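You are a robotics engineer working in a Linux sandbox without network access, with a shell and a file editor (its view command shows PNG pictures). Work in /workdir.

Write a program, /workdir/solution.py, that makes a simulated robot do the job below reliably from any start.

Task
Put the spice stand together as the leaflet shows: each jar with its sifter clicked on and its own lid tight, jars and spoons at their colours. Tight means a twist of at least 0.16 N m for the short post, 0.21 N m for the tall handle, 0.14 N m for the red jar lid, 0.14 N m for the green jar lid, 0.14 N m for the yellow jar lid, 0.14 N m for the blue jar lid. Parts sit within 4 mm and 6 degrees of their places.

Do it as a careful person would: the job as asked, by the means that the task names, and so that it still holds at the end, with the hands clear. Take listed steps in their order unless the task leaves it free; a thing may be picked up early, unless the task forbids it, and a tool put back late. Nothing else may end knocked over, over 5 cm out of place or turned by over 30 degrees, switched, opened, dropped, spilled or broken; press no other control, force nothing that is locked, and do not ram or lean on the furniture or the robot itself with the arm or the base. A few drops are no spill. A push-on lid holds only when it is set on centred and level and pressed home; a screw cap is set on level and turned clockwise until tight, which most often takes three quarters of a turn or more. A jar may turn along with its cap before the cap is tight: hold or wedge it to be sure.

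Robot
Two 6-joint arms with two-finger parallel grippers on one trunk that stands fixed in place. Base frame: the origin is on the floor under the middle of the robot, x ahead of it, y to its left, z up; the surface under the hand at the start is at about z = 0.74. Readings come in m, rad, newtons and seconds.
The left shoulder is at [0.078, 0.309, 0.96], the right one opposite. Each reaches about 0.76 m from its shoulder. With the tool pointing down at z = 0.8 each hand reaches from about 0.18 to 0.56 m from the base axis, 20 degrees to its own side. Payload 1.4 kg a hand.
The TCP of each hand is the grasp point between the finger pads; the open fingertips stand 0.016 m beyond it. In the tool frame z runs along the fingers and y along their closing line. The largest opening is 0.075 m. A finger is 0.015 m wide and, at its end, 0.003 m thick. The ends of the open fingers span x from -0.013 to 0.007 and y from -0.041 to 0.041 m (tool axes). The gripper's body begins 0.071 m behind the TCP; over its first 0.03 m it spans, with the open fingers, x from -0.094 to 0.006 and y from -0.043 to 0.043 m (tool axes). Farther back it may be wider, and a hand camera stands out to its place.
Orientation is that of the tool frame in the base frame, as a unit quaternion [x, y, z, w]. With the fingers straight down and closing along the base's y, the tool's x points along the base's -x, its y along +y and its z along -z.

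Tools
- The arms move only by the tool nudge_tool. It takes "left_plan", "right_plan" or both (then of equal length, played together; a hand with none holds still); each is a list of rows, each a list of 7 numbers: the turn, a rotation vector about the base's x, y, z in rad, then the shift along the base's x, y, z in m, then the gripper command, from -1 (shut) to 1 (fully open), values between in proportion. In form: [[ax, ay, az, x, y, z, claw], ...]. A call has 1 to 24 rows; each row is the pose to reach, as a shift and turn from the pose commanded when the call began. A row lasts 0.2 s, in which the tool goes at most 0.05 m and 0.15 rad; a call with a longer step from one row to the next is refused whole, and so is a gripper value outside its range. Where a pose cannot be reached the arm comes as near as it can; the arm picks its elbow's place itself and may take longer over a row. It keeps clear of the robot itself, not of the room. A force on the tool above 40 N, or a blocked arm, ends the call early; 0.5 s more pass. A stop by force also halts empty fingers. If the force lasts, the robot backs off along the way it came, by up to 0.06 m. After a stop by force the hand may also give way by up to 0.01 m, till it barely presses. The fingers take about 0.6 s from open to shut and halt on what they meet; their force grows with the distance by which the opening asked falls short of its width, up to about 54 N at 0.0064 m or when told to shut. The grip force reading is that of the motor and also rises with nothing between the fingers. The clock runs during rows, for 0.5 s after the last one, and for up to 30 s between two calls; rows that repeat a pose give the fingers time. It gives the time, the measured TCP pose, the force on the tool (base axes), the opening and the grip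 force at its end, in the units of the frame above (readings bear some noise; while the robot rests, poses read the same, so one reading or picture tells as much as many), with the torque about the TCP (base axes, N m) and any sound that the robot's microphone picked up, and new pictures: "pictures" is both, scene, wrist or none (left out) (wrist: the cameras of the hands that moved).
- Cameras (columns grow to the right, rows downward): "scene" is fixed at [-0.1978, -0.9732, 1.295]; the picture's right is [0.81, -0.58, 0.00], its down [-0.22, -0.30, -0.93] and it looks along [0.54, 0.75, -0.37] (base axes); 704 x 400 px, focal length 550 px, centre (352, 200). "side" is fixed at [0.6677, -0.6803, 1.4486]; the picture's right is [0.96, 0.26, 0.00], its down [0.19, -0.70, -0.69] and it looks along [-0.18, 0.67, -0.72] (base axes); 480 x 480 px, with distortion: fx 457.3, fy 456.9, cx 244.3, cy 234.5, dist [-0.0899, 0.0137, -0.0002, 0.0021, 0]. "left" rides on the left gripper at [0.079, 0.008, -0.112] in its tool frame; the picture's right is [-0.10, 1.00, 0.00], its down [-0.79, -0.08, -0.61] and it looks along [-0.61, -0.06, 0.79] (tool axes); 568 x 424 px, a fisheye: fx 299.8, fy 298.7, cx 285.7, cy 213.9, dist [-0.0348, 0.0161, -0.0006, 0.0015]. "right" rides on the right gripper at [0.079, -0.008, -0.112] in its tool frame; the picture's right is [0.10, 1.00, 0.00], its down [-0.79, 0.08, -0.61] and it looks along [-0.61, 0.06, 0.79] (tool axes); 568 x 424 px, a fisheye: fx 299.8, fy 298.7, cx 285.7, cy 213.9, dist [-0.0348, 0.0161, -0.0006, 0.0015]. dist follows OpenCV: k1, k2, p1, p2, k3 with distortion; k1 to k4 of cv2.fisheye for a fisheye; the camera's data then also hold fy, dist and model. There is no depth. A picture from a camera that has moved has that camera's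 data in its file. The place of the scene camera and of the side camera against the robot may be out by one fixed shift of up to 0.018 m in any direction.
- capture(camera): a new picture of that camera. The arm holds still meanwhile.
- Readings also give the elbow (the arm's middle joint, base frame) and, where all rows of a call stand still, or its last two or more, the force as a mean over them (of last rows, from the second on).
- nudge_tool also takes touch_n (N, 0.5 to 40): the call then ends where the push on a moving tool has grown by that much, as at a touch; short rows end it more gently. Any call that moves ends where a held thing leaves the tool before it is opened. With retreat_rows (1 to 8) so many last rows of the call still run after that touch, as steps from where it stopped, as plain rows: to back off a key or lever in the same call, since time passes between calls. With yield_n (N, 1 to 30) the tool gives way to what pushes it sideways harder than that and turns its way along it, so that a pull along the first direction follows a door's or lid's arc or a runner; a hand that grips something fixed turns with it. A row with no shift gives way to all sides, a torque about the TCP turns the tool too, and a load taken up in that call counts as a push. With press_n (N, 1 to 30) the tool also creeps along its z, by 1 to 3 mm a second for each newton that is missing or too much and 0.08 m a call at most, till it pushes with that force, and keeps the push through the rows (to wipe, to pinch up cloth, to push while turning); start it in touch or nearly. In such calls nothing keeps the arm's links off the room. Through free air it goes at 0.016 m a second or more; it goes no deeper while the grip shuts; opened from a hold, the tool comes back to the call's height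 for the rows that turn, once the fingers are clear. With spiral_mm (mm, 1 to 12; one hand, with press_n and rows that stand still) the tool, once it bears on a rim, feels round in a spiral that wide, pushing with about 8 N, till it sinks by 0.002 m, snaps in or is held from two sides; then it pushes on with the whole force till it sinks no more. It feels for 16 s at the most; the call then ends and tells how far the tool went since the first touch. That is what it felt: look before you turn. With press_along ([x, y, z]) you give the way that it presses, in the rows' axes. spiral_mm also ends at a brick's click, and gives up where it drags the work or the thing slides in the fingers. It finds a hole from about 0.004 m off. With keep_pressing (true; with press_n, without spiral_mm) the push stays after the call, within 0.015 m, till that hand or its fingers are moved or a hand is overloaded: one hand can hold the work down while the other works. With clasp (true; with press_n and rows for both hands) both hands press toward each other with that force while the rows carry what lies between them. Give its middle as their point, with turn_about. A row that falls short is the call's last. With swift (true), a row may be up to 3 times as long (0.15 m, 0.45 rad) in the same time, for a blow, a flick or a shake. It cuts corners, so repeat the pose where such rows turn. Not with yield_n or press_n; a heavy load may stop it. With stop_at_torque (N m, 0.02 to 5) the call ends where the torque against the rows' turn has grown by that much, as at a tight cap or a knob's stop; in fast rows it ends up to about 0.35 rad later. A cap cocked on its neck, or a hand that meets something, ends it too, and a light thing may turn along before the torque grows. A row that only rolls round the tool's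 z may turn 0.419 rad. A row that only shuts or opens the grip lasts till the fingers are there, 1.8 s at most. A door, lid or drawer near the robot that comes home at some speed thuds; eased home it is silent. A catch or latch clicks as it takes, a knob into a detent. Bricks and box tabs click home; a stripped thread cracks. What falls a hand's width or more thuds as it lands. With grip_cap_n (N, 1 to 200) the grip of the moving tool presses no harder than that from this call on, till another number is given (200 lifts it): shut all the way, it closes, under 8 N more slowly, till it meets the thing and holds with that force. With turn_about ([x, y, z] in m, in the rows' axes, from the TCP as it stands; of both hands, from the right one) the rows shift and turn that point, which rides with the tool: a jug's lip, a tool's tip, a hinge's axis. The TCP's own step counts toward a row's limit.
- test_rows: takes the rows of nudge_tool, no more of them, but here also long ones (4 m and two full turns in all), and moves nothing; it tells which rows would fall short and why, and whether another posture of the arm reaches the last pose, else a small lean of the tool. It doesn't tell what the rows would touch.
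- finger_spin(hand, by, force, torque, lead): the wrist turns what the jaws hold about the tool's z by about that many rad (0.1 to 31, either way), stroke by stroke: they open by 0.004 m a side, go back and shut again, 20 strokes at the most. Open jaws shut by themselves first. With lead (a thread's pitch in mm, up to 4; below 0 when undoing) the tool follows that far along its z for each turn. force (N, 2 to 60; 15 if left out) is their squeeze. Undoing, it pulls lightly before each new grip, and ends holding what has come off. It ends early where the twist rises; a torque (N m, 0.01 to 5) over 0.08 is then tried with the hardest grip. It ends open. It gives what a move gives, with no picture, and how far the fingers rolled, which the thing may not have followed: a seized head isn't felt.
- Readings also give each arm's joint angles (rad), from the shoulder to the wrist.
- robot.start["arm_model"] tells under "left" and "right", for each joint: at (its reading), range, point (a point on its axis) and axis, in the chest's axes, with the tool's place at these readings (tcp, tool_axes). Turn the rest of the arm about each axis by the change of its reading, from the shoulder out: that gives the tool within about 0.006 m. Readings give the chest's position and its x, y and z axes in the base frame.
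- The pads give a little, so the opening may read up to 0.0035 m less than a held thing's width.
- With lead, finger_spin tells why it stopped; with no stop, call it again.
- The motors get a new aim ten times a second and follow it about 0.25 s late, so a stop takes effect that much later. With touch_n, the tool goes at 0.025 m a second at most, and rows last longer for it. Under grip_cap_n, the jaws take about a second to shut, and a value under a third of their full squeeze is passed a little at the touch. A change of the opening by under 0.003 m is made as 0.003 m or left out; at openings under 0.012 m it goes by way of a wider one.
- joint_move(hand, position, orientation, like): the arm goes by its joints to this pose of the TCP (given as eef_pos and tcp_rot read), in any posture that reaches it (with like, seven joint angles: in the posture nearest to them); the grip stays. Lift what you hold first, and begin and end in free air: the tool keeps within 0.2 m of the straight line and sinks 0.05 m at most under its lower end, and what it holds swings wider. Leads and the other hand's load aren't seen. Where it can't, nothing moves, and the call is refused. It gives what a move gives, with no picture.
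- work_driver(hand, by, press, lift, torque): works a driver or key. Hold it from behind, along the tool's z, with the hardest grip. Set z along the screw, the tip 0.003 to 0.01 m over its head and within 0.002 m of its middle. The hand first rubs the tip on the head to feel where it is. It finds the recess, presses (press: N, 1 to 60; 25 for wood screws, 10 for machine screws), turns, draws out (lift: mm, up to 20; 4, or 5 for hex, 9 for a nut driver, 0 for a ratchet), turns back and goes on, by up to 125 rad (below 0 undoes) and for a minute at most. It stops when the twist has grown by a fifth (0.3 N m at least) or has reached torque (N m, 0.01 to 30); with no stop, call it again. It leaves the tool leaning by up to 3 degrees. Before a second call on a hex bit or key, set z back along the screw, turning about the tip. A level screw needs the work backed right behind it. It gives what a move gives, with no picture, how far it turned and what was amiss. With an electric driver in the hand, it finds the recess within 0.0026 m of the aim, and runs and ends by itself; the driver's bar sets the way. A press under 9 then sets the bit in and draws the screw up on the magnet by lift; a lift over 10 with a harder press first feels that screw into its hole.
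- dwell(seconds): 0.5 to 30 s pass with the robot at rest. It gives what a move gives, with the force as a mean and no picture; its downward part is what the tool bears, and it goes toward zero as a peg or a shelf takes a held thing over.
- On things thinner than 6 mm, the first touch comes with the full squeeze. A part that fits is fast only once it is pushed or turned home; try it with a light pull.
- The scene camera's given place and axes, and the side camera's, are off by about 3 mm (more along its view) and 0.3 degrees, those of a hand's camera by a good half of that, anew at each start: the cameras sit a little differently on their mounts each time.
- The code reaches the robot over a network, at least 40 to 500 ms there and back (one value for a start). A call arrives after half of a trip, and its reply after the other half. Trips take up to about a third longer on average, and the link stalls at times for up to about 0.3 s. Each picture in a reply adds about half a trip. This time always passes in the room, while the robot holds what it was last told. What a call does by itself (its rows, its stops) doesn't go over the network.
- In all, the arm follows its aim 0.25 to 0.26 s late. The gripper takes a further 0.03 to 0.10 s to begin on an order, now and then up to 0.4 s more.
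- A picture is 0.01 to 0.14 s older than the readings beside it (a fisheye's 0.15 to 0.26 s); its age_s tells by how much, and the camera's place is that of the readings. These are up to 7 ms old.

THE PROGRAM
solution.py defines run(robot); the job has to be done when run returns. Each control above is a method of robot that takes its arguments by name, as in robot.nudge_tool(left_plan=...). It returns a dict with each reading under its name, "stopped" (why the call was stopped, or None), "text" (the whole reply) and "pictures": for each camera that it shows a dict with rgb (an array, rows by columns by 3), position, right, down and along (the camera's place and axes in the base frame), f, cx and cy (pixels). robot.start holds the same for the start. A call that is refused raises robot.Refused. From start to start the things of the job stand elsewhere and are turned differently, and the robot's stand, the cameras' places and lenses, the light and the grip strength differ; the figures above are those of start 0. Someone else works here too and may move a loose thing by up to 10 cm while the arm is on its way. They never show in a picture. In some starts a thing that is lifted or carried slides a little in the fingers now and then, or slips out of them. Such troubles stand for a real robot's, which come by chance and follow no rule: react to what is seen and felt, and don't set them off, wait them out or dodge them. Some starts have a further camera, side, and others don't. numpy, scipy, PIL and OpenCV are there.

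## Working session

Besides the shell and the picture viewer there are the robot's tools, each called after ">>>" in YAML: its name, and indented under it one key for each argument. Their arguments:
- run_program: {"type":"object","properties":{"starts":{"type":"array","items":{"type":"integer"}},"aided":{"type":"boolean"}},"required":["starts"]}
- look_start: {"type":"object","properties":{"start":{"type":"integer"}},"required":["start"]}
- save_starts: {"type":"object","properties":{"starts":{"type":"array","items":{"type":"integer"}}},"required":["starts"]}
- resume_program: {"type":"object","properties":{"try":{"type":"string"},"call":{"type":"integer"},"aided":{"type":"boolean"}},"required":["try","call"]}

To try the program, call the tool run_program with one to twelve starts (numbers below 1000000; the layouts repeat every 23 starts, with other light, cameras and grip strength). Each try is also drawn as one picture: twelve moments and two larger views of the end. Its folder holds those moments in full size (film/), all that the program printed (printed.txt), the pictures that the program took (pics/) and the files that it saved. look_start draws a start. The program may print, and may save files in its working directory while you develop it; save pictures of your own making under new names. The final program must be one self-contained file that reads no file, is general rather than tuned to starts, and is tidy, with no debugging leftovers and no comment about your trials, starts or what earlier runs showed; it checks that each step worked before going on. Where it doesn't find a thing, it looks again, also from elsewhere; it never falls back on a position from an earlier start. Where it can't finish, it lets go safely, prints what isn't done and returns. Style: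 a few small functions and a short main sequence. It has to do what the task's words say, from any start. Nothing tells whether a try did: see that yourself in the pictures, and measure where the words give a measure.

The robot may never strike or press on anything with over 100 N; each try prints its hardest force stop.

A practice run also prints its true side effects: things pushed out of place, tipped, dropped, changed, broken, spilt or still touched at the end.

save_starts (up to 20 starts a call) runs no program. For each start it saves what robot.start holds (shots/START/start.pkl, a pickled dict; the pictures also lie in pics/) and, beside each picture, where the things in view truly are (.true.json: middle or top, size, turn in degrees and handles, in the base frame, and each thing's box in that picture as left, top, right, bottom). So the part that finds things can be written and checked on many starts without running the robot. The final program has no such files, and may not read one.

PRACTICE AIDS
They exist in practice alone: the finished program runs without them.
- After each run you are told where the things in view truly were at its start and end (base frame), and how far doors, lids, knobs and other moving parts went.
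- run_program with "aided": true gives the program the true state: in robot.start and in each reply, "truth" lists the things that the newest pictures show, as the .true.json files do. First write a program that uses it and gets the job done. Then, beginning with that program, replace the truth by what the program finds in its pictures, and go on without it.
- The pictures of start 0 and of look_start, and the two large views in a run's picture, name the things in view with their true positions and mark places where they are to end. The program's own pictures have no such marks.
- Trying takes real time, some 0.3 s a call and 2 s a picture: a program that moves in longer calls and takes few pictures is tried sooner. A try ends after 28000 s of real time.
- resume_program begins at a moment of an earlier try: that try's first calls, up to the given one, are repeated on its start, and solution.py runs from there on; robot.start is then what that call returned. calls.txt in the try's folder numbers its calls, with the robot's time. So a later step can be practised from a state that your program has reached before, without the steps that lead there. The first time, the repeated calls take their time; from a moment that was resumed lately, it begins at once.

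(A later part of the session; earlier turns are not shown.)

```bash
cd /workdir && wc -l src/* && ls dev runs | head -100
```

```text
  141 src/a_geometry.py
  204 src/b_parts.py
  158 src/c_vision.py
  281 src/d_scene.py
  152 src/e_arm.py
  407 src/f_plan.py
  296 src/g_hands.py
  294 src/h_job.py
 1933 total
dev:
D0.pkl
D1.pkl
__pycache__
core.py
crop.py
ed.py
exp.py
hook.py
kin.py
lg.sh
logger.py
measure0.py
measure1.py
measure2.py
measure3.py
p1.pkl
sheet.py
sol.py
t_all.py
t_berth.py
t_body.py
t_cache.py
t_dry.py
t_find.py
t_map.py
t_plan.py
t_replay.py
t_servo.py
t_servo2.py
t_servo3.py
t_servo4.py
t_shade.py
t_shape.py
t_shelf.py
t_shelf2.py
t_spoon.py
t_stand.py
t_top.py
t_wood.py
t_wood2.py
vis0.py
wrapper.py

runs:
003_start7
004_start0
005_start0
006_start0
006_start23
006_start46
007_start0
008_start0
009_start0
009_start11
009_start12
009_start14
009_start16
009_start2
009_start20
009_start21
009_start22
009_start3
009_start4
009_start5
010_start0
010_start23
011_start0
012_start0
013_start0
014_start0
015_start22
016_start22
017_start22
018_start22
019_start22
020_start22
021_start22
022_start22
023_start22
024_start22
025_start22
026_start22
027_start22
028_start22
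029_start16
029_start8
029_start9
030_start9
031_start9
032_start9
033_start16
033_start17
033_start9
034_start16
034_start17
034_start9
035_start16
```

```bash
cd /workdir && cat src/a_geometry.py src/b_parts.py
```

```text
"""Puts the spice stand together: post, plate, handle, jars, sifters, lids, spoons."""
from collections import namedtuple
from functools import cache

import cv2
import numpy as np
from scipy.spatial import ConvexHull
from scipy.spatial.transform import Rotation

# ---------------------------------------------------------------- geometry

X, Y, Z = np.eye(3)
TABLE = 0.74
MM = 0.001


def norm(v):
    return np.linalg.norm(v, axis=-1)


def unit(v):
    return v / np.maximum(norm(v), 1e-12)[..., None]


def turn(v):
    v = np.asarray(v, float)
    return Rotation.from_rotvec(v.reshape(-1, 3)).as_matrix().reshape(v.shape[:-1] + (3, 3))


def rotvec(R):
    return Rotation.from_matrix(R[..., :3, :3]).as_rotvec()


def frame(R=np.eye(3), p=np.zeros(3)):
    T = np.zeros(np.broadcast_shapes(np.shape(R)[:-2], np.shape(p)[:-1]) + (4, 4))
    T[..., :3, :3], T[..., :3, 3], T[..., 3, 3] = R, p, 1
    return T


def about(axis, angle):
    return frame(turn(np.multiply.outer(angle, axis)))


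def shift(p):
    return frame(p=p)


def twist(v):
    return frame(turn(v[:3]), v[3:6])


def inv(T):
    return np.linalg.inv(T)


def apply(T, points):
    return points @ np.swapaxes(T[..., :3, :3], -1, -2) + (T[:3, 3] if T.ndim == 2 else T[..., None, :3, 3])


def polar(radius, angle):
    return np.stack([radius * np.cos(angle), radius * np.sin(angle), 0 * radius * angle], -1)


def circle(n):
    return np.arange(n) * 2 * np.pi / n


def adjoint(T):
    """Maps a small turn and shift in the frame T to the same motion in the base frame."""
    R = T[:3, :3]
    return np.block([[R, np.zeros((3, 3))], [np.cross(T[:3, 3], R.T).T, R]])


def tool_pose(p, yaw=0.0, pitch=0.0, roll=0.0):
    """The tool at p, leaning by pitch from straight down toward the heading yaw."""
    return shift(p) @ about(Z, yaw) @ about(Y, np.pi - pitch) @ about(Z, roll)


# ---------------------------------------------------------------- kinematics

LIMITS = np.array([[-2.58, 3.01], [-1.53, 2.05], [0.035, 3.05], [-1.535, 1.535], [0.035, 3.10], [-2.06, 2.06]])


def shoulder(side):
    return np.array([0.06, 0.3 * side, 0.96])


def links(side, q):
    """The frames of the six joints and of the tool, for one or many sets of joint angles."""
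    steps = [shift(shoulder(side)) @ about(Z, -side * q[..., 0]),
             shift(0.02 * X) @ about(Y, q[..., 1]),
             shift(0.264 * Z) @ about(Y, q[..., 2] - np.pi / 2),
             shift([0.245, 0, 0.06]) @ about(Y, q[..., 3] - np.pi / 2),
             shift(-0.074 * Z) @ about(X, side * (q[..., 4] - np.pi / 2)),
             about(Z, side * q[..., 5]),
             about(Y, np.pi) @ shift([0.044, 0, 0.1663])]
    for k in range(1, 7):
        steps[k] = steps[k - 1] @ steps[k]
    return steps


def fk(side, q):
    return links(side, q)[-1]


def screws(side, q):
    """The motion (turn, then shift of the base origin) that each joint gives the tool."""
    chain = links(side, q)
    axes = np.stack([T[..., :3, :3] @ axis for T, axis in zip(chain, (-side * Z, Y, Y, Y, side * X, side * Z))], -1)
    return np.concatenate([axes, np.cross(np.stack([T[..., :3, 3] for T in chain[:6]], -1), axes, axis=-2)], -2)


def jacobian(side, q, point):
    S = screws(side, q)
    return S[..., 3:, :] + np.cross(S[..., :3, :], point[..., None], axis=-2)


def margin(q):
    """How far (rad) the joints keep from their limits."""
    return np.minimum(q - LIMITS[:, 0], LIMITS[:, 1] - q).min(-1)


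def ik(side, T):
    """Joint angles for one or many tool poses, and how far (rad) they keep from any limit."""
    x, z = T[..., :3, 0], T[..., :3, 2]
    hub = T[..., :3, 3] - 0.044 * x - 0.1663 * z - shoulder(side)
    heading = np.arctan2(hub[..., 1], hub[..., 0])
    out, across = polar(1, heading), polar(1, heading + np.pi / 2)
    pitch = np.arctan2((z * out).sum(-1), -z[..., 2])
    swing = np.arcsin(np.clip((z * across).sum(-1), -1, 1))
    unrolled = -np.cos(pitch)[..., None] * out - np.sin(pitch)[..., None] * Z
    roll = np.arctan2((np.cross(unrolled, x) * z).sum(-1), (unrolled * x).sum(-1))
    r = norm(hub[..., :2]) - 0.02 - 0.074 * np.sin(pitch)
    h = hub[..., 2] + 0.074 * np.cos(pitch)
    upper, fore, crook = 0.264, np.hypot(0.245, 0.06), np.arctan2(0.06, 0.245)
    stretch = (r * r + h * h - upper ** 2 - fore ** 2) / (2 * upper * fore)
    bend = np.arccos(np.clip(stretch, -1, 1))
    lift = np.arctan2(r, h) - np.arctan2(fore * np.sin(bend), upper + fore * np.cos(bend))
    q = np.stack([-side * heading, lift, bend + crook, np.pi - pitch - lift - bend - crook,
                  np.pi / 2 + side * swing, -side * roll], -1)
    return q, np.minimum(margin(q), np.where(stretch < 1, 0.4 * bend, 1 - stretch))


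# ---------------------------------------------------------------- the parts

COLOURS = ("green", "yellow", "blue", "red")
SHADES = COLOURS + ("white", "wood", "lit", "steel")
BASE_TOP, POST_TOP, PLATE_TOP, SOCKET_TOP, JAR_TOP = 16 * MM, 40 * MM, 8 * MM, 22 * MM, 91 * MM
SIFTER_FOOT, LID_FOOT = 85 * MM, 75 * MM
HOLE_RADIUS = 24.5 * MM
HOLES = dict(zip(COLOURS, polar(50 * MM, circle(4) + np.pi / 4)))
SOCKETS = dict(zip(COLOURS, polar(67 * MM, circle(4))))
SPOONS = {"green": (105, 14.5), "yellow": (100, 12), "blue": (96, 9.5), "red": (112, 18)}


def profiles(kind, colour):
    """A part as turned solids: where each stands, and its corners as (radius, height, shade of the next face)."""
    here = np.eye(4)
    if kind == "base":
        return [(here, [(0, 0, None), (81.8, 0, None), (81.8, 16, "white"), (0, 16, None)]),
                (here, [(3.9, 16, "steel"), (3.9, 28, "steel"), (0, 28, None)])]
    if kind == "post":
        return [(here, [(0, 0, "steel"), (4.2, 0, "wood"), (13.4, 0, "wood"), (13.4, 40, "wood"), (0, 40, None)]),
                (here, [(3.9, 40, "steel"), (3.9, 60, "steel"), (0, 60, None)])]
    if kind == "handle":
        corners = [(4.2, 0), (11, 0), (11, 14), (7.5, 27), (7.3, 65), (15, 77), (15, 91), (11, 97), (0, 97)]
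        return [(here, [(0, 0, "steel")] + [(r, z, "wood") for r, z in corners])]
    if kind == "plate":
        solids = [(here, [(0, 0, None), (81.7, 0, "white"), (81.7, 8, "white"), (0, 8, None)])]
        for c in COLOURS:
            solids += [(shift(HOLES[c]), [(31, 8, None), (30, 8, c), (25.3, 8, None), (24.5, 8, None)]),
                       (shift(SOCKETS[c]), [(11, 8, None), (9.7, 8, c), (9.7, 22, c), (0, 22, None)])]
        return solids
    if kind == "jar":
        spice = "lit" if colour == "blue" else colour
        return [(here, [(23, 0, "glass"), (23, 70, "glass"), (18, 78, "glass"), (18, 91, None)]),
                (here, [(23, 19, colour), (23, 25.2, "lit"), (23, 49.9, colour), (23, 60.1, None), (23, 61, None)]),
                (here, [(21.3, 61, spice), (21.3, 68.7, spice), (13.7, 76, spice), (13.7, 80.8, spice), (0, 80.8, None)])]
    if kind == "spoon":
        length, r = SPOONS[colour]
        bowl = [(r * np.sin(a), -r * np.cos(a), colour) for a in np.linspace(0, np.pi / 2, 4)] + [(0, 0, None)]
        return [(here, [(0, 0, colour), (5.25, 0, colour), (5.25, 68, colour), (4, 77, None)]),
                (shift([4.5 * MM, 0, (length - r) * MM]) @ about(Y, np.pi / 2), bowl)]
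    r, h, shade = (18.5, 8.7, "white") if kind == "sifter" else (22.9, 20.6, colour)
    return [(here, [(0, 0, shade), (r, 0, shade), (r, h, shade), (0, h, None)])]


class Shape:
    """The edges that a part can show, and the cylinders that it fills."""

    def __init__(self, kind, colour):
        rims, flanks, rods = [], [], []
        for T, corners in profiles(kind, colour):
            rz = np.array([c[:2] for c in corners], float) * MM
            run = unit(np.diff(rz, axis=0))
            normal = run[:, ::-1] * [1, -1]
            for k, (_, _, shade) in enumerate(corners[:-1]):
                (r0, z0), (r1, z1) = rz[k], rz[k + 1]
                if z1 > z0:
                    rods.append([*apply(T, z0 * Z), *T[:3, 2], z1 - z0, max(r0, r1), min(r0, r1) * (shade != "glass")])
                if shade not in SHADES:
                    continue
                count = int(np.ceil((z1 - z0) / (4 * MM)))
                for r, z in rz[k] + np.outer(np.arange(count) + 0.5, rz[k + 1] - rz[k]) / max(count, 1):
                    flanks += [[*apply(T, z * Z), *T[:3, 2], r, *normal[k], s, SHADES.index(shade)] for s in (1, -1)]
                for end, other in ((k, k - 1), (k + 1, k + 1)):
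                    if rz[end, 0] == 0 or not 0 <= other < len(run):
                        continue
                    inward = run[k] * (k - other)
                    painted = shade not in ("lit", corners[other][2])
                    if painted or inward @ normal[other] < 0:
                        out = polar(1, circle(max(12, int(rz[end, 0] / (0.7 * MM))))) @ T[:3, :3].T
                        P, own, next_to, into = (out * a + T[:3, 2] * b for a, b in
                                                 (rz[end], normal[k], normal[other], inward))
                        rims.append(np.c_[P + T[:3, 3], np.cross(out, T[:3, 2]), into,
                                          np.full(len(out), SHADES.index(shade)), own, next_to,
                                          np.full(len(out), painted)])
        self.rims, self.flanks, self.rods = np.vstack(rims), np.array(flanks), np.array(rods)
        self.skin = np.vstack([apply(T, polar(r * MM, circle(max(6, int(r / 3)))) + z * MM * Z)
                               for T, corners in profiles(kind, colour) for r, z, _ in corners if r])

    def outline(self, eye):
        """Rows of point, tangent, inward direction and shade for the edges that face this eye."""
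        sight = unit(eye - self.rims[:, :3])
        own, other = (sight * self.rims[:, 10:13]).sum(1), (sight * self.rims[:, 13:16]).sum(1)
        rims = self.rims[(own > 0.12) & ((other < 0) | (self.rims[:, 16] > 0)), :10]
        centre, axis = self.flanks[:, :3], self.flanks[:, 3:6]
        r, nr, nz, sign, shade = self.flanks[:, 6:].T[..., None]
        height = ((eye - centre) * axis).sum(1)[:, None]
        toward = eye - centre - height * axis
        cos = (r - nz / nr * height) / np.maximum(norm(toward), 1e-6)[:, None]
        out = unit(toward) * cos + np.cross(axis, unit(toward)) * sign * np.sqrt(np.maximum(1 - cos ** 2, 0))
        flanks = np.c_[centre + r * out, nr * axis - nz * out, -nr * out - nz * axis, shade]
        return np.vstack([rims, flanks[np.abs(cos[:, 0]) < 0.9]])


class Part:
    """One thing of the job. Its frame has z along its axis and the origin at its foot."""

    def __init__(self, kind, colour=None):
        self.kind, self.colour = kind, colour
        self.name = f"{colour} {kind}" if colour else kind
        self.shape = Shape(kind, colour)
        rods = self.shape.rods
        ends = np.vstack([rods[:, :3], rods[:, :3] + rods[:, 3:6] * rods[:, 6:7]])
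        self.height = SPOONS[colour][0] * MM if kind == "spoon" else ends[:, 2].max()
        self.radius = rods[:, 7].max()
        self.reach = norm(self.shape.skin - self.height / 2 * Z).max()
        self.round, self.long = kind not in ("plate", "spoon"), kind in ("post", "handle", "spoon")
        self.parent, self.local, self.slot = None, np.eye(4), None
        self.holder, self.seat = None, None
        self.lost, self.seated, self.done = True, False, False

    @property
    def found(self):
        return not self.lost and getattr(self.parent, "found", True)

    @property
    def loose(self):
        return not self.seated and self.kind not in ("base", "plate")

    @property
    def pose(self):
        return self.parent.pose @ self.local

    @property
    def middle(self):
        return apply(self.pose, self.height / 2 * Z)

    @property
    def lying(self):
        return self.pose[2, 2] < 0.7

    @property
    def place(self):
        return self.holder.pose @ self.seat

    def spins(self, pose):
        """Whether it is all the same how the part is turned about its axis when it is put there."""
        return self.round or (self.kind == "spoon" and pose[2, 2] > 0.7)

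    def rest(self, lying):
        """Its pose when it rests on a surface with its middle over the origin."""
        if not lying:
            return np.eye(4)
        if self.kind == "spoon":
            length, r = SPOONS[self.colour]
            foot, slope = 5 * MM, (r - 9.5) / (length - r)
        else:
            foot, slope = {"post": (13.5 * MM, 0), "handle": (11 * MM, 0.052)}[self.kind]
        return shift([self.height / 2, 0, foot]) @ about(Y, slope - np.pi / 2)

    def rods(self, pose=None):
        pose = self.pose if pose is None else pose
        rods = self.shape.rods
        return np.c_[apply(pose, rods[:, :3]), rods[:, 3:6] @ pose[:3, :3].T, rods[:, 6:]]

    def distance(self, points):
        """How far the points keep from this part."""
        local = apply(inv(self.pose), points)
        nearest = np.full(points.shape[:-1], np.inf)
        for k, rod in enumerate(self.shape.rods):
            along = (local - rod[:3]) @ rod[3:6]
            side = np.sqrt(np.maximum(((local - rod[:3]) ** 2).sum(-1) - along ** 2, 0)) - rod[7]
            if self.kind == "plate" and k == 0:
                side = np.maximum(side, HOLE_RADIUS - norm(np.abs(local[..., :2]) - HOLES["green"][:2]))
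            end = np.abs(along - rod[6] / 2) - rod[6] / 2
            outside = np.hypot(np.maximum(side, 0), np.maximum(end, 0))
            nearest = np.minimum(nearest, outside + np.minimum(np.maximum(side, end), 0))
        return nearest


# ---------------------------------------------------------------- the hand

def finger_balls():
    """One finger as balls (x, y, z, radius), its pad lying in the plane y = 0."""
    levels, width, thick = (-62, -52, -45, -35, -20, 0, 16), (102, 102, 78, 57, 39, 20, 6), (26, 26, 20, 16, 10, 6, 3)
    balls = []
    for z in (14.5, 11, 6.5, 1, -6, -14, -23, -33, -44, -58):
        r, far = np.interp(z, levels, thick) / 2, np.interp(z, levels, width)
        balls += [(x, r, z, r) for x in np.linspace(6 - r, r - far, 3 if z > 5 else 4 if z > -10 else 5)]
    return np.array(balls) * MM


FINGER = finger_balls()
BODY = np.array([(x, y, -78, 15) for x in (-6, -31, -57, -82) for y in (-31, 0, 31)]
                + [(-44, 0, z, 35) for z in (-108, -140)]) * MM


def hand_balls(side, gap):
    """Fingers, body and, last, the camera on its stick, as balls in the tool frame, for one or many openings."""
    camera = [(x, 8 * side, -122, 7) for x in (0, 14, 28, 42, 56, 70)] + [(87, 9 * side, -122, 19)]
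    balls = np.vstack([FINGER, FINGER * [1, -1, 1, 1], BODY, np.array(camera) * MM])
    travel = np.repeat([0.5, -0.5, 0], [len(FINGER), len(FINGER), len(BODY) + len(camera)])
    return balls + np.multiply.outer(gap, np.outer(travel, [0, 1, 0, 0]))


def arm_balls(side, q, gap):
    """Centres and radii of hand, wrist and forearm, with a margin that grows away from the TCP."""
    chain, hand = links(side, q), hand_balls(side, gap)
    elbow, wrist, knuckle = (chain[k][..., :3, 3] for k in (2, 3, 4))
    limb = np.stack([knuckle, wrist, 0.75 * wrist + 0.25 * elbow, (wrist + elbow) / 2], -2)
    shut = hand_balls(side, 0)
    radii = np.r_[shut[:, 3] + 0.03 * np.maximum(norm(shut[:, :3]) - 0.02, 0), np.full(4, 0.04)]
    return np.concatenate([apply(chain[6], hand[..., :3]), limb], -2), radii
```

```bash
cd /workdir && cat src/c_vision.py src/d_scene.py
```

```text
# ---------------------------------------------------------------- pictures

def soft(x):
    return np.clip(np.maximum(0.5 + x, 0.15 + 0.1 * x), 0, 1)


def shade_maps(rgb):
    """How well each pixel fits each of the SHADES, from 0 to 255."""
    r, g, b = cv2.split(np.log(cv2.GaussianBlur(rgb.astype(np.float32), (0, 0), 0.8) + 8))
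    warm, deep, lit = r - g, g - b, soft((np.maximum(np.maximum(r, g), b) - 3.7) / 0.4)
    maps = [soft((0.11 - warm) / 0.1) * soft((deep - 0.3) / 0.15),
            soft((deep - 2.5 * warm - 0.25) / 0.3) * soft((warm - 0.06) / 0.1),
            soft((-0.15 - deep) / 0.25),
            soft((warm - 0.62) / 0.2),
            soft((0.17 - np.abs(warm)) / 0.1) * soft((0.28 - np.abs(deep)) / 0.15),
            soft((0.2 - np.abs(warm - 0.34)) / 0.08) * soft((deep - 0.33) / 0.15) * soft((0.6 - deep + 2.5 * warm) / 0.3),
            np.ones_like(lit)]
    steel = np.maximum(soft((0.5 - deep) / 0.2), 1 - lit)
    return (np.dstack([shade * lit for shade in maps] + [steel]) * 255).astype(np.uint8)


def lab(rgb):
    return cv2.cvtColor(rgb.astype(np.float32) / 255, cv2.COLOR_RGB2Lab) * np.float32([0.7, 1, 1])


def edge_maps(rgb):
    """Edge direction as a vector of the doubled angle, less the grain around it: one coarse map and one fine."""
    picture = cv2.GaussianBlur(lab(rgb), (0, 0), 0.8)
    gx, gy = (cv2.Sobel(picture, cv2.CV_32F, dx, 1 - dx, scale=1 / 8) for dx in (1, 0))
    edges = np.dstack([(gx * gx - gy * gy).sum(2), 2 * (gx * gy).sum(2)])
    edges *= 127 / (norm(edges)[..., None] + 3.0)
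    edges = np.clip(edges - cv2.blur(edges, (41, 41)), -127, 127)
    return [cv2.GaussianBlur(edges, (0, 0), blur).astype(np.int8) for blur in (2.5, 0.7)]


def hidden(points, eye, rods):
    """Which points have one of the cylinders between them and the eye."""
    reach = norm(eye - points)[:, None]
    sight = (eye - points) / reach
    offset = points[:, None] - rods[:, :3]
    along, climb = (offset * rods[:, 3:6]).sum(-1), sight @ rods[:, 3:6].T + 1e-9
    enter, leave = np.sort([(0.4 * MM - along) / climb, (rods[:, 6] - 0.4 * MM - along) / climb], axis=0)
    enter, leave = np.maximum(enter, 0), np.minimum(leave, reach)
    slope = (offset * sight[:, None]).sum(-1) - along * climb
    t = np.clip(-slope / (1 - climb ** 2 + 1e-9), enter, leave)
    miss = (offset ** 2).sum(-1) - along ** 2 + 2 * t * slope + t * t * (1 - climb ** 2)
    return ((leave > enter) & (miss < np.maximum(rods[:, 8] - 0.5 * MM, 0) ** 2)).any(1)


class View:
    """A picture of a hand's camera, with the arm as it stood."""

    def __init__(self, arm, picture):
        self.arm, self.q, self.lean, self.gap = arm, arm.q, arm.lean, arm.gap
        axes = Rotation.from_matrix(np.transpose([picture[k] for k in ("right", "down", "along")])).as_matrix()
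        self.mount = inv(fk(arm.side, self.q)) @ frame(axes, picture["position"])
        self.focal = np.array([picture["f"], picture["fy"]])
        self.centre = np.array([picture["cx"], picture["cy"]]) - 0.5
        self.lens = [*picture["dist"][::-1], 1]
        self.rgb = picture["rgb"]
        self.size = np.array(self.rgb.shape[1::-1])
        self.shades, self.edges = shade_maps(self.rgb), edge_maps(self.rgb)
        self.place()

    def place(self):
        """Puts the camera where the arm's present calibration has it."""
        self.tool = fk(self.arm.side, self.q + self.arm.slack(self.q, self.lean) @ self.arm.error[:24])
        self.pose = self.tool @ self.mount @ twist(self.arm.error[24:])

    def pixels(self, points):
        seen = (points - self.pose[:3, 3]) @ self.pose[:3, :3]
        r = norm(seen[..., :2]) + 1e-12
        angle = np.minimum(np.arctan2(r, seen[..., 2]), 1.5)
        return seen[..., :2] * (angle * np.polyval(self.lens, angle ** 2) / r)[..., None] * self.focal + self.centre

    def rays(self, pixels):
        flat, angles = (pixels - self.centre) / self.focal, np.linspace(0, 1.5, 300)
        angle = np.interp(norm(flat), angles * np.polyval(self.lens, angles ** 2), angles)
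        return np.c_[unit(flat) * np.sin(angle)[:, None], np.cos(angle)]

    def shows(self, points, rods=()):
        """Which points lie in the picture with neither the hand nor one of the cylinders in front."""
        pixels, eye = self.pixels(points), self.pose[:3, 3]
        ok = ((pixels > 6) & (pixels < self.size - 7)).all(-1) & (norm((pixels - self.centre) / self.focal) < 0.97)
        balls = hand_balls(self.arm.side, self.gap)[:-7]
        centres, sight = apply(self.tool, balls[:, :3]) - eye, points[ok] - eye
        along = np.minimum(unit(sight) @ centres.T, norm(sight)[:, None])
        miss = (centres ** 2).sum(1) - 2 * along * (unit(sight) @ centres.T) + along ** 2
        ok[ok] = ~(miss < (balls[:, 3] * 1.15 + 1.5 * MM) ** 2).any(1)
        if len(rods) and ok.any():
            ok[ok] = ~hidden(points[ok], eye, rods)
        return ok


class Outline:
    """The edge points of a part, at a supposed pose, as one view would show them."""

    def __init__(self, view, part, pose, others, most=110):
        rows = part.shape.outline(apply(inv(pose), view.pose[:3, 3]))
        shown = view.shows(apply(pose, rows[:, :3]), np.vstack([part.rods(pose), others]))
        self.view, self.share = view, shown.mean()
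        rows = rows[shown]
        rows = rows[np.linspace(0, len(rows) - 1, min(most, len(rows))).astype(int)]
        self.rows, points = rows, apply(pose, rows[:, :3])
        self.pixels, self.shade = view.pixels(points), rows[:, 9].astype(int)
        moves = np.stack([view.pixels(points + 1e-5 * axis) - self.pixels for axis in pose[:3, :3].T], -1) * 1e5
        tangent, inward = (np.einsum("mij,mj->mi", moves, rows[:, k:k + 3]) for k in (3, 6))
        normal = unit(tangent[:, ::-1] * [1, -1])
        self.normal = normal * -np.sign((normal * inward).sum(1))[:, None]
        self.slope = np.concatenate([np.cross(rows[:, None, :3], moves), moves], -1)

    def __len__(self):
        return len(self.pixels)

    def match(self, steps, level):
        """For each small motion of the part and each point, the evidence of an edge with the right shade inside."""
        def index(pixels):
            at = np.clip(pixels + 0.5, 0, self.view.size - 1).astype(int)
            return at[..., 1], at[..., 0]
        pixels = self.pixels + (steps @ self.slope.reshape(-1, 6).T).reshape(len(steps), -1, 2)
        nx, ny = self.normal.T
        edge = self.view.edges[level][index(pixels)]
        inside = self.view.shades[(*index(pixels - (3, 2.2)[level] * self.normal), self.shade)]
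        along = edge[..., 0] * (nx * nx - ny * ny) + edge[..., 1] * (2 * nx * ny)
        return (along + 15) * inside / (142 * 255)

    def edges(self, reach=3.0):
        """How far out each edge truly lies (pixels), and which of them were found."""
        steps = np.arange(-reach - 1, reach + 1.1, 0.5)
        grid = (self.pixels[:, None] + self.normal[:, None] * steps[:, None]).astype(np.float32)
        cut = lab(np.clip(cv2.remap(self.view.rgb.astype(np.float32), grid, None, cv2.INTER_CUBIC), 0, 255))
        cut = cv2.GaussianBlur(cut, (7, 1), 1.2)
        rise = norm(cut[:, 2:] - cut[:, :-2])
        before, peak, after = rise[:, :-2], rise[:, 1:-1], rise[:, 2:]
        at = np.clip(grid[:, 2:-2] - 2.2 * self.normal[:, None] + 0.5, 0, self.view.size - 1).astype(int)
        shade = self.view.shades[at[..., 1], at[..., 0], self.shade[:, None]]
        good = (peak >= before) & (peak >= after) & (peak > 1.0) & (shade > 10)
        best = (good * np.sqrt(peak * (shade + 30.0)) * np.exp(-(steps[2:-2] / reach) ** 2)).argmax(1)
        a, b, c, found = (x[np.arange(len(best)), best] for x in (before, peak, after, good))
        return steps[2:-2][best] + 0.25 * (a - c) / np.minimum(a - 2 * b + c, -1e-6), found


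def best_step(outlines, spread, tries=500):
    """The small motion, among those that the covariance allows, that best lays the outlines on the edges."""
    values, vectors = np.linalg.eigh(spread)
    root = vectors * np.sqrt(np.maximum(values, 0))
    total = sum(map(len, outlines))
    swing = np.sqrt(sum(((o.slope @ root) ** 2).sum((0, 1)) for o in outlines) / total) + 1e-6
    random, best = np.random.default_rng(0), np.zeros((1, 6))
    for level, pixels, count, keep in ((0, 99, tries, 8), (0, 3, 150, 6), (1, 1.5, 150, 4), (1, 0.6, 100, 1)):
        if level or swing.max() > 2.5:
            noise = random.normal(size=(count, 6)) * np.minimum(pixels / swing, 1.3 if pixels == 99 else 0.7)
            best = np.vstack([best, best[np.arange(count) % len(best)] + noise])
            score = sum(o.match(best @ root.T, level).sum(1) for o in outlines)
            best = best[np.argsort(0.006 * total * (best ** 2).sum(1) - score)[:keep]]
    return root @ best[0]


# ---------------------------------------------------------------- what the robot knows

DEG = np.pi / 180
ARM_SPREAD = np.r_[np.array([0.5, 0.7, 0.7, 1.3, 1.4, 3]) * DEG,      # joint offsets
                   np.array([0, 1, 1, 5, 5, 0]) * DEG,                # sag per metre of lever
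                   np.array([0.15, 0.1, 0.1, 0.15, 0.2, 0.3]) * DEG,  # backlash
                   np.array([0.1, 0.1, 0.1, 0.2, 0.2, 0.25]) * DEG,   # what differs from posture to posture
                   np.full(3, 0.25 * DEG), np.full(3, 1.5 * MM)]      # the camera on its mount
CLUES = {"base": [("white", 45, BASE_TOP * Z, 3)],      # shade, size of its patch, where it is on the part, tries
         "plate": [("blue", 22, HOLES["blue"] + PLATE_TOP * Z, 6)],
         "lid": [(None, 14, 20 * MM * Z, 4)],
         "sifter": [("white", 11, 9 * MM * Z, 6)],
         "jar": [(None, 16, 55 * MM * Z, 4)],
         "spoon": [(None, 12, 65 * MM * Z, 4)],
         "handle": [("wood", 14, 48 * MM * Z, 8)],
         "post": [("wood", 11, 25 * MM * Z, 4), ("white", 5, 50 * MM * Z, 5)]}
GRID = np.stack(np.meshgrid(np.arange(0.1, 0.9, 0.004), np.arange(-0.6, 0.6, 0.004), [0], indexing="ij"), -1)[:, :, 0]


def sigma(tilt, yaw, slide, height):
    return np.array([tilt * DEG, tilt * DEG, yaw * DEG, slide * MM, slide * MM, height * MM])


class Table:
    parent, slot = None, slice(0, 6)

    def __init__(self):
        self.local = shift([0.5, 0, TABLE])

    @property
    def pose(self):
        return self.local

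    def spot(self, xy, yaw=0.0):
        """The pose on the table top under this point."""
        return self.pose @ shift([*(xy[:2] - self.pose[:2, 3]), 0]) @ about(Z, yaw)


class Scene:
    """The arms' calibration and the poses of all parts, kept by one Kalman filter."""

    def __init__(self, arms):
        self.arms, self.table = arms, Table()
        self.base, self.plate, self.post, self.handle = (Part(k) for k in ("base", "plate", "post", "handle"))
        self.jars, self.lids, self.spoons = ([Part(k, c) for c in COLOURS] for k in ("jar", "lid", "spoon"))
        self.sifters = [Part("sifter") for _ in COLOURS]
        self.all = [self.base, self.plate, *self.lids, *self.jars, *self.spoons, *self.sifters, self.handle, self.post]
        self.steps = [[self.post], [self.plate], [self.handle], self.jars, self.sifters, self.lids, self.spoons]
        seats = [(self.post, self.base, BASE_TOP * Z), (self.plate, self.post, POST_TOP * Z),
                 (self.handle, self.post, (POST_TOP + PLATE_TOP) * Z)]
        for c, jar, sifter, lid, spoon in zip(COLOURS, *self.steps[3:]):
            seats += [(jar, self.plate, HOLES[c] - POST_TOP * Z), (spoon, self.plate, SOCKETS[c] - POST_TOP * Z),
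                      (sifter, jar, SIFTER_FOOT * Z), (lid, jar, LID_FOOT * Z)]
        for part, holder, place in seats:
            part.holder, part.seat = holder, shift(place)
        for k, arm in enumerate(arms):
            arm.slot = slice(6 + 30 * k, 36 + 30 * k)
        for k, part in enumerate(self.all):
            part.slot = slice(66 + 6 * k, 72 + 6 * k)
        self.spread = np.diag(np.r_[sigma(0.05, 1, 10, 2), ARM_SPREAD, ARM_SPREAD, np.zeros(6 * len(self.all))] ** 2)

    @property
    def known(self):
        return [part for part in self.all if part.found]

    def put(self, part, pose, parent, doubt, at=None):
        """Says where a part is and what it rests on or is held by."""
        part.parent, part.local, part.lost = parent, inv(parent.pose) @ pose, False
        self.spread[part.slot] = self.spread[:, part.slot] = 0
        self.loosen(part, doubt, at)

    def loosen(self, part, doubt, at=None):
        """Allows for a motion of the part, given in the frame at."""
        root = adjoint(inv(part.pose) @ (shift(part.middle) if at is None else at)) * doubt
        self.spread[part.slot, part.slot] += root @ root.T

    def influence(self, thing):
        """How the filter's state moves a part or a hand, in the base frame."""
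        S = np.zeros((6, len(self.spread)))
        if thing in self.arms:
            S[:, thing.slot][:, :24] = screws(thing.side, thing.q) @ thing.slack(thing.q, thing.lean)
        elif thing:
            S = self.influence(thing.parent)
            S[:, thing.slot] = adjoint(thing.pose)
        return S

    def seen_from(self, view, part):
        """How the filter's state moves a part against the camera, in the part's frame."""
        S, arm = self.influence(part), view.arm
        S[:, arm.slot] -= np.c_[screws(arm.side, view.q) @ arm.slack(view.q, view.lean), adjoint(view.pose)]
        S = adjoint(inv(part.pose)) @ S
        S[2] *= not part.round
        return S

    def correct(self, H, miss, noise):
        gain = np.linalg.solve(H @ self.spread @ H.T + noise, H @ self.spread).T
        step = gain @ miss
        self.spread -= gain @ H @ self.spread
        self.spread = (self.spread + self.spread.T) / 2
        for arm in self.arms:
            arm.error = arm.error + step[arm.slot]
        for thing in self.known + [self.table]:
            thing.local = thing.local @ twist(step[thing.slot])

    def rods(self, but=None):
        return np.vstack([np.zeros((0, 9))] + [part.rods() for part in self.known if part is not but])

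    def measure(self, view, part, enough=0.5):
        """Fits one part to a picture. Gives the share of its edges that were found, or None if that tells nothing."""
        S, others = self.seen_from(view, part), self.rods(but=part)
        spread, step = S @ self.spread @ S.T, np.zeros(6)
        for narrow in (1, 0.2, 0):
            outline = Outline(view, part, part.pose @ twist(step), others)
            if len(outline) < 14:
                return None
            if narrow:
                step = step + best_step([outline], spread * narrow)
        offset, found = outline.edges()
        J = np.einsum("mi,mij->mj", outline.normal, outline.slope)
        miss, sight = offset + J @ step, apply(inv(part.pose), view.pose[:3, 3])
        scale = view.focal[0] / norm(sight) * MM
        shared = np.c_[np.full(len(J), 0.3 + 0.12 * scale), 0.25 * outline.normal, 0.003 * J[:, 3:] @ sight,
                       J @ adjoint(shift(part.height / 2 * Z)) * sigma(0.25, 0.2, 0.12, 0.12)]
        model, trust = J @ spread @ J.T + shared @ shared.T, found * 1.0
        for width in (2.0, 1.2, 0.9, 0.9):
            noise = (0.6 + 0.15 * scale) ** 2 / (trust + 1e-6)
            left = noise * np.linalg.solve(model + np.diag(noise), miss)
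            trust = found / (1 + (left / width / (0.8 + 0.15 * scale)) ** 2) ** 2
        support = (trust > 0.3).mean()
        if support >= enough:
            self.correct(J @ S, miss, shared @ shared.T + np.diag(noise))
            view.place()
        elif outline.share < 0.4:
            return None
        return support

    def absorb(self, view, first=None):
        """Takes in all that a picture shows. Gives, for each part in sight, the share of its edges found."""
        arm = view.arm
        fade, local = arm.fade(view.q), np.arange(arm.slot.start + 18, arm.slot.start + 24)
        self.spread[local] *= fade
        self.spread[:, local] *= fade
        self.spread[local, local] += ARM_SPREAD[18:24] ** 2 * (1.1 - fade ** 2)
        arm.error[18:24] *= fade
        arm.seen_at = view.q
        view.place()
        support = {}
        for part in sorted(self.known, key=lambda p: (p.kind in ("post", "handle", "jar"), p is first)):
            if norm(part.middle - view.pose[:3, 3]) < 0.5:
                share = self.measure(view, part)
                if part is first and share is not None and share < 0.5:
                    share = self.catch(view, part)
                if share is not None:
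                    support[part] = share
        return support

    def catch(self, view, part):
        """Fits a part that may have shifted more than was allowed for."""
        free = part.parent is not self.table or not part.round
        for doubt, enough in ((sigma(1.5 * free, 3, 1.5, free), 0.5), (sigma(5 * free, 10, 4, 3 * free), 0.55)):
            spread = self.spread.copy()
            self.loosen(part, doubt)
            if (share := self.measure(view, part, enough) or 0) >= enough:
                return share
            self.spread = spread
        return self.measure(view, part, 0.36)

    def calibrate(self, views):
        """Finds the joints' offsets from spots that several pictures show alike."""
        sift, features, pairs = cv2.SIFT_create(500, contrastThreshold=0.03), [], []
        for view in views:
            grey = cv2.cvtColor(view.rgb, cv2.COLOR_RGB2GRAY)
            bright = cv2.erode((cv2.blur(grey, (7, 7)) > 60).astype(np.uint8), np.ones((5, 5)))
            bright[int(0.75 * len(grey)):] = 0
            spots, looks = sift.detectAndCompute(grey, bright)
            if len(spots) > 10:
                rays = view.rays(np.array([s.pt for s in spots]) - 0.25)
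                pairs += [(views.index(view), k, *rays[a.queryIdx], *others[a.trainIdx])
                          for k, others, their in features for a, b in cv2.BFMatcher().knnMatch(looks, their, 2)
                          if a.distance < 0.7 * b.distance]
                features.append((views.index(view), rays, looks))
        pairs = np.array(pairs)
        scale = np.tile(ARM_SPREAD * (np.arange(30) // 6 != 3), 2)
        free = np.flatnonzero(scale)

        def misses(x):
            for arm, error in zip(self.arms, (np.eye(60)[:, free] @ x * scale).reshape(2, 30)):
                arm.error = error
            for view in views:
                view.place()
            A, B = np.array([view.pose for view in views])[pairs[:, :2].T.astype(int)]
            a, b = (np.einsum("nij,nj->ni", T[:, :3, :3], pairs[:, k:k + 3]) for T, k in ((A, 2), (B, 5)))
            line = unit(A[:, :3, 3] - B[:, :3, 3])
            return (np.cross(a, b) * line).sum(1) / np.hypot(norm(np.cross(line, a)), norm(np.cross(line, b)))

        x = np.zeros(len(free))
        for width in (0.06, 0.03, 0.015, 0.008, 0.005, 0.004):
            miss = misses(x)
            J = np.transpose([(misses(x + 0.01 * step) - miss) * 100 for step in np.eye(len(x))])
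            weight = 1 / (1 + (miss / width) ** 2) ** 2
            weight *= 60 / weight.sum() / 0.003 ** 2
            spread = np.linalg.inv(J.T * weight @ J + np.eye(len(x)))
            x = x - spread @ (J.T * weight @ miss + x)
        misses(x)
        self.spread[np.ix_(free + 6, free + 6)] = spread * np.outer(scale[free], scale[free])

    def clues(self, part, views, area, shade, size, height, count):
        """The likeliest places for a patch of this shade, in a top view made from all pictures."""
        points = GRID + height * Z
        total, seen = np.zeros((2, *GRID.shape[:2]), np.float32)
        for view in views:
            picture = view.shades[..., SHADES.index(shade)].astype(np.float32) / 255
            if shade == "wood":
                picture = cv2.erode(picture, np.ones((5, 5))) * norm(view.edges[1].astype(np.float32)) / 127
            free = (view.shades[..., SHADES.index("lit")] > 200).astype(np.uint8)
            free[int(0.62 * len(free)):] = 0
            for other in self.known:
                if other is not part:
                    hull = cv2.convexHull(view.pixels(apply(other.pose, other.shape.skin)).astype(np.int32))
                    cv2.fillConvexPoly(free, hull, 0)
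            pixels = view.pixels(points).astype(np.float32)
            free = cv2.remap(cv2.erode(free, np.ones((7, 7))), pixels, None, cv2.INTER_NEAREST)
            weight = (norm(points - view.pose[:3, 3]) / 0.3) ** -3 * free
            total += weight * cv2.remap(picture, pixels, None, cv2.INTER_LINEAR)
            seen += weight
        top = total / (seen + 0.1)
        heat = cv2.GaussianBlur(top, (0, 0), size / 4) - (0.8 + 1 / size) * cv2.GaussianBlur(top, (0, 0), size / 1.8)
        heat[~area], places = -1, []
        for _ in range(count):
            places.append(points.reshape(-1, 3)[heat.argmax()])
            heat[norm(points - places[-1]) < max(2.2 * size, 25) * MM] = -1
        return places

    def rate(self, part, pose, views, doubt):
        """Moves a supposed pose onto the edges of several pictures. Gives the evidence, which has to come
        from all sides of the part, and the better pose."""
        others = self.rods(but=part)
        outlines = [o for o in (Outline(view, part, pose, others, 40) for view in views) if len(o) > 8]
        if not outlines:
            return 0.0, pose
        root = adjoint(inv(pose) @ shift(apply(pose, part.height / 2 * Z))) * doubt
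        root[2] *= not part.round
        step = best_step(outlines, root @ root.T)
        evidence = np.concatenate([o.match(step[None], 1)[0] for o in outlines])
        rows = np.vstack([o.rows for o in outlines])
        sides = (rows[:, 1] > 0) + 2 * np.minimum(rows[:, 2] / part.height * 3, 2).astype(int) * (pose[2, 2] < 0.7)
        counts = np.bincount(sides)
        means = np.maximum(np.bincount(sides, evidence) + 0.3, 0.3) / (counts + 4)
        return np.exp(np.average(np.log(means), weights=np.minimum(counts, 12))), pose @ twist(step)

    def find(self, part, views, area, lying):
        """Searches the pictures for a loose part within an area of the GRID. Gives the evidence for it."""
        rest = shift(12 * MM * Z * (part.kind == "plate")) @ part.rest(lying)
        yaws = circle(12 if lying or not part.round else 1)
        found = []
        for shade, size, mark, count in CLUES[part.kind]:
            mark = apply(rest, mark)
            height = self.table.pose[2, 3] + mark[2]
            for place in self.clues(part, views, area, shade or part.colour, size, height, count):
                near = sorted((v for v in views if v.shows(place[None] + 0.01 * Z, self.rods(but=part))[0]),
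                              key=lambda v: norm(v.pose[:3, 3] - place))[:5]
                slide = 18 if part.kind in ("spoon", "handle") else min(size, 13)
                for yaw in yaws:
                    pose = self.table.spot(place, yaw) @ shift(mark * [-1, -1, 0]) @ rest
                    found.append((*self.rate(part, pose, near[:3], sigma(0, 10, slide, 0)), near))
        for doubt, keep in ((sigma(0, 6, 6, 0), 16), (sigma(0, 3, 2, 0), 8), (sigma(0, 1, 1, 0), 3)):
            doubt = doubt + sigma(3, 0, 0, 2) * (part.kind == "plate")
            found = sorted(found, key=lambda f: -f[0])[:keep]
            found = [(*self.rate(part, self.settled(part, pose), near, doubt), near) for _, pose, near in found]
        evidence, pose, _ = max(found, key=lambda f: f[0])
        return evidence, self.settled(part, pose)

    def settled(self, part, pose):
        """The nearest pose in which a loose part rests on the table."""
        if part.kind == "plate":
            return pose
        axis = pose[:3, 2]
        spot = self.table.spot(apply(pose, part.height / 2 * Z), np.arctan2(-axis[1], -axis[0]))
        return spot @ part.rest(axis[2] < 0.7)
```

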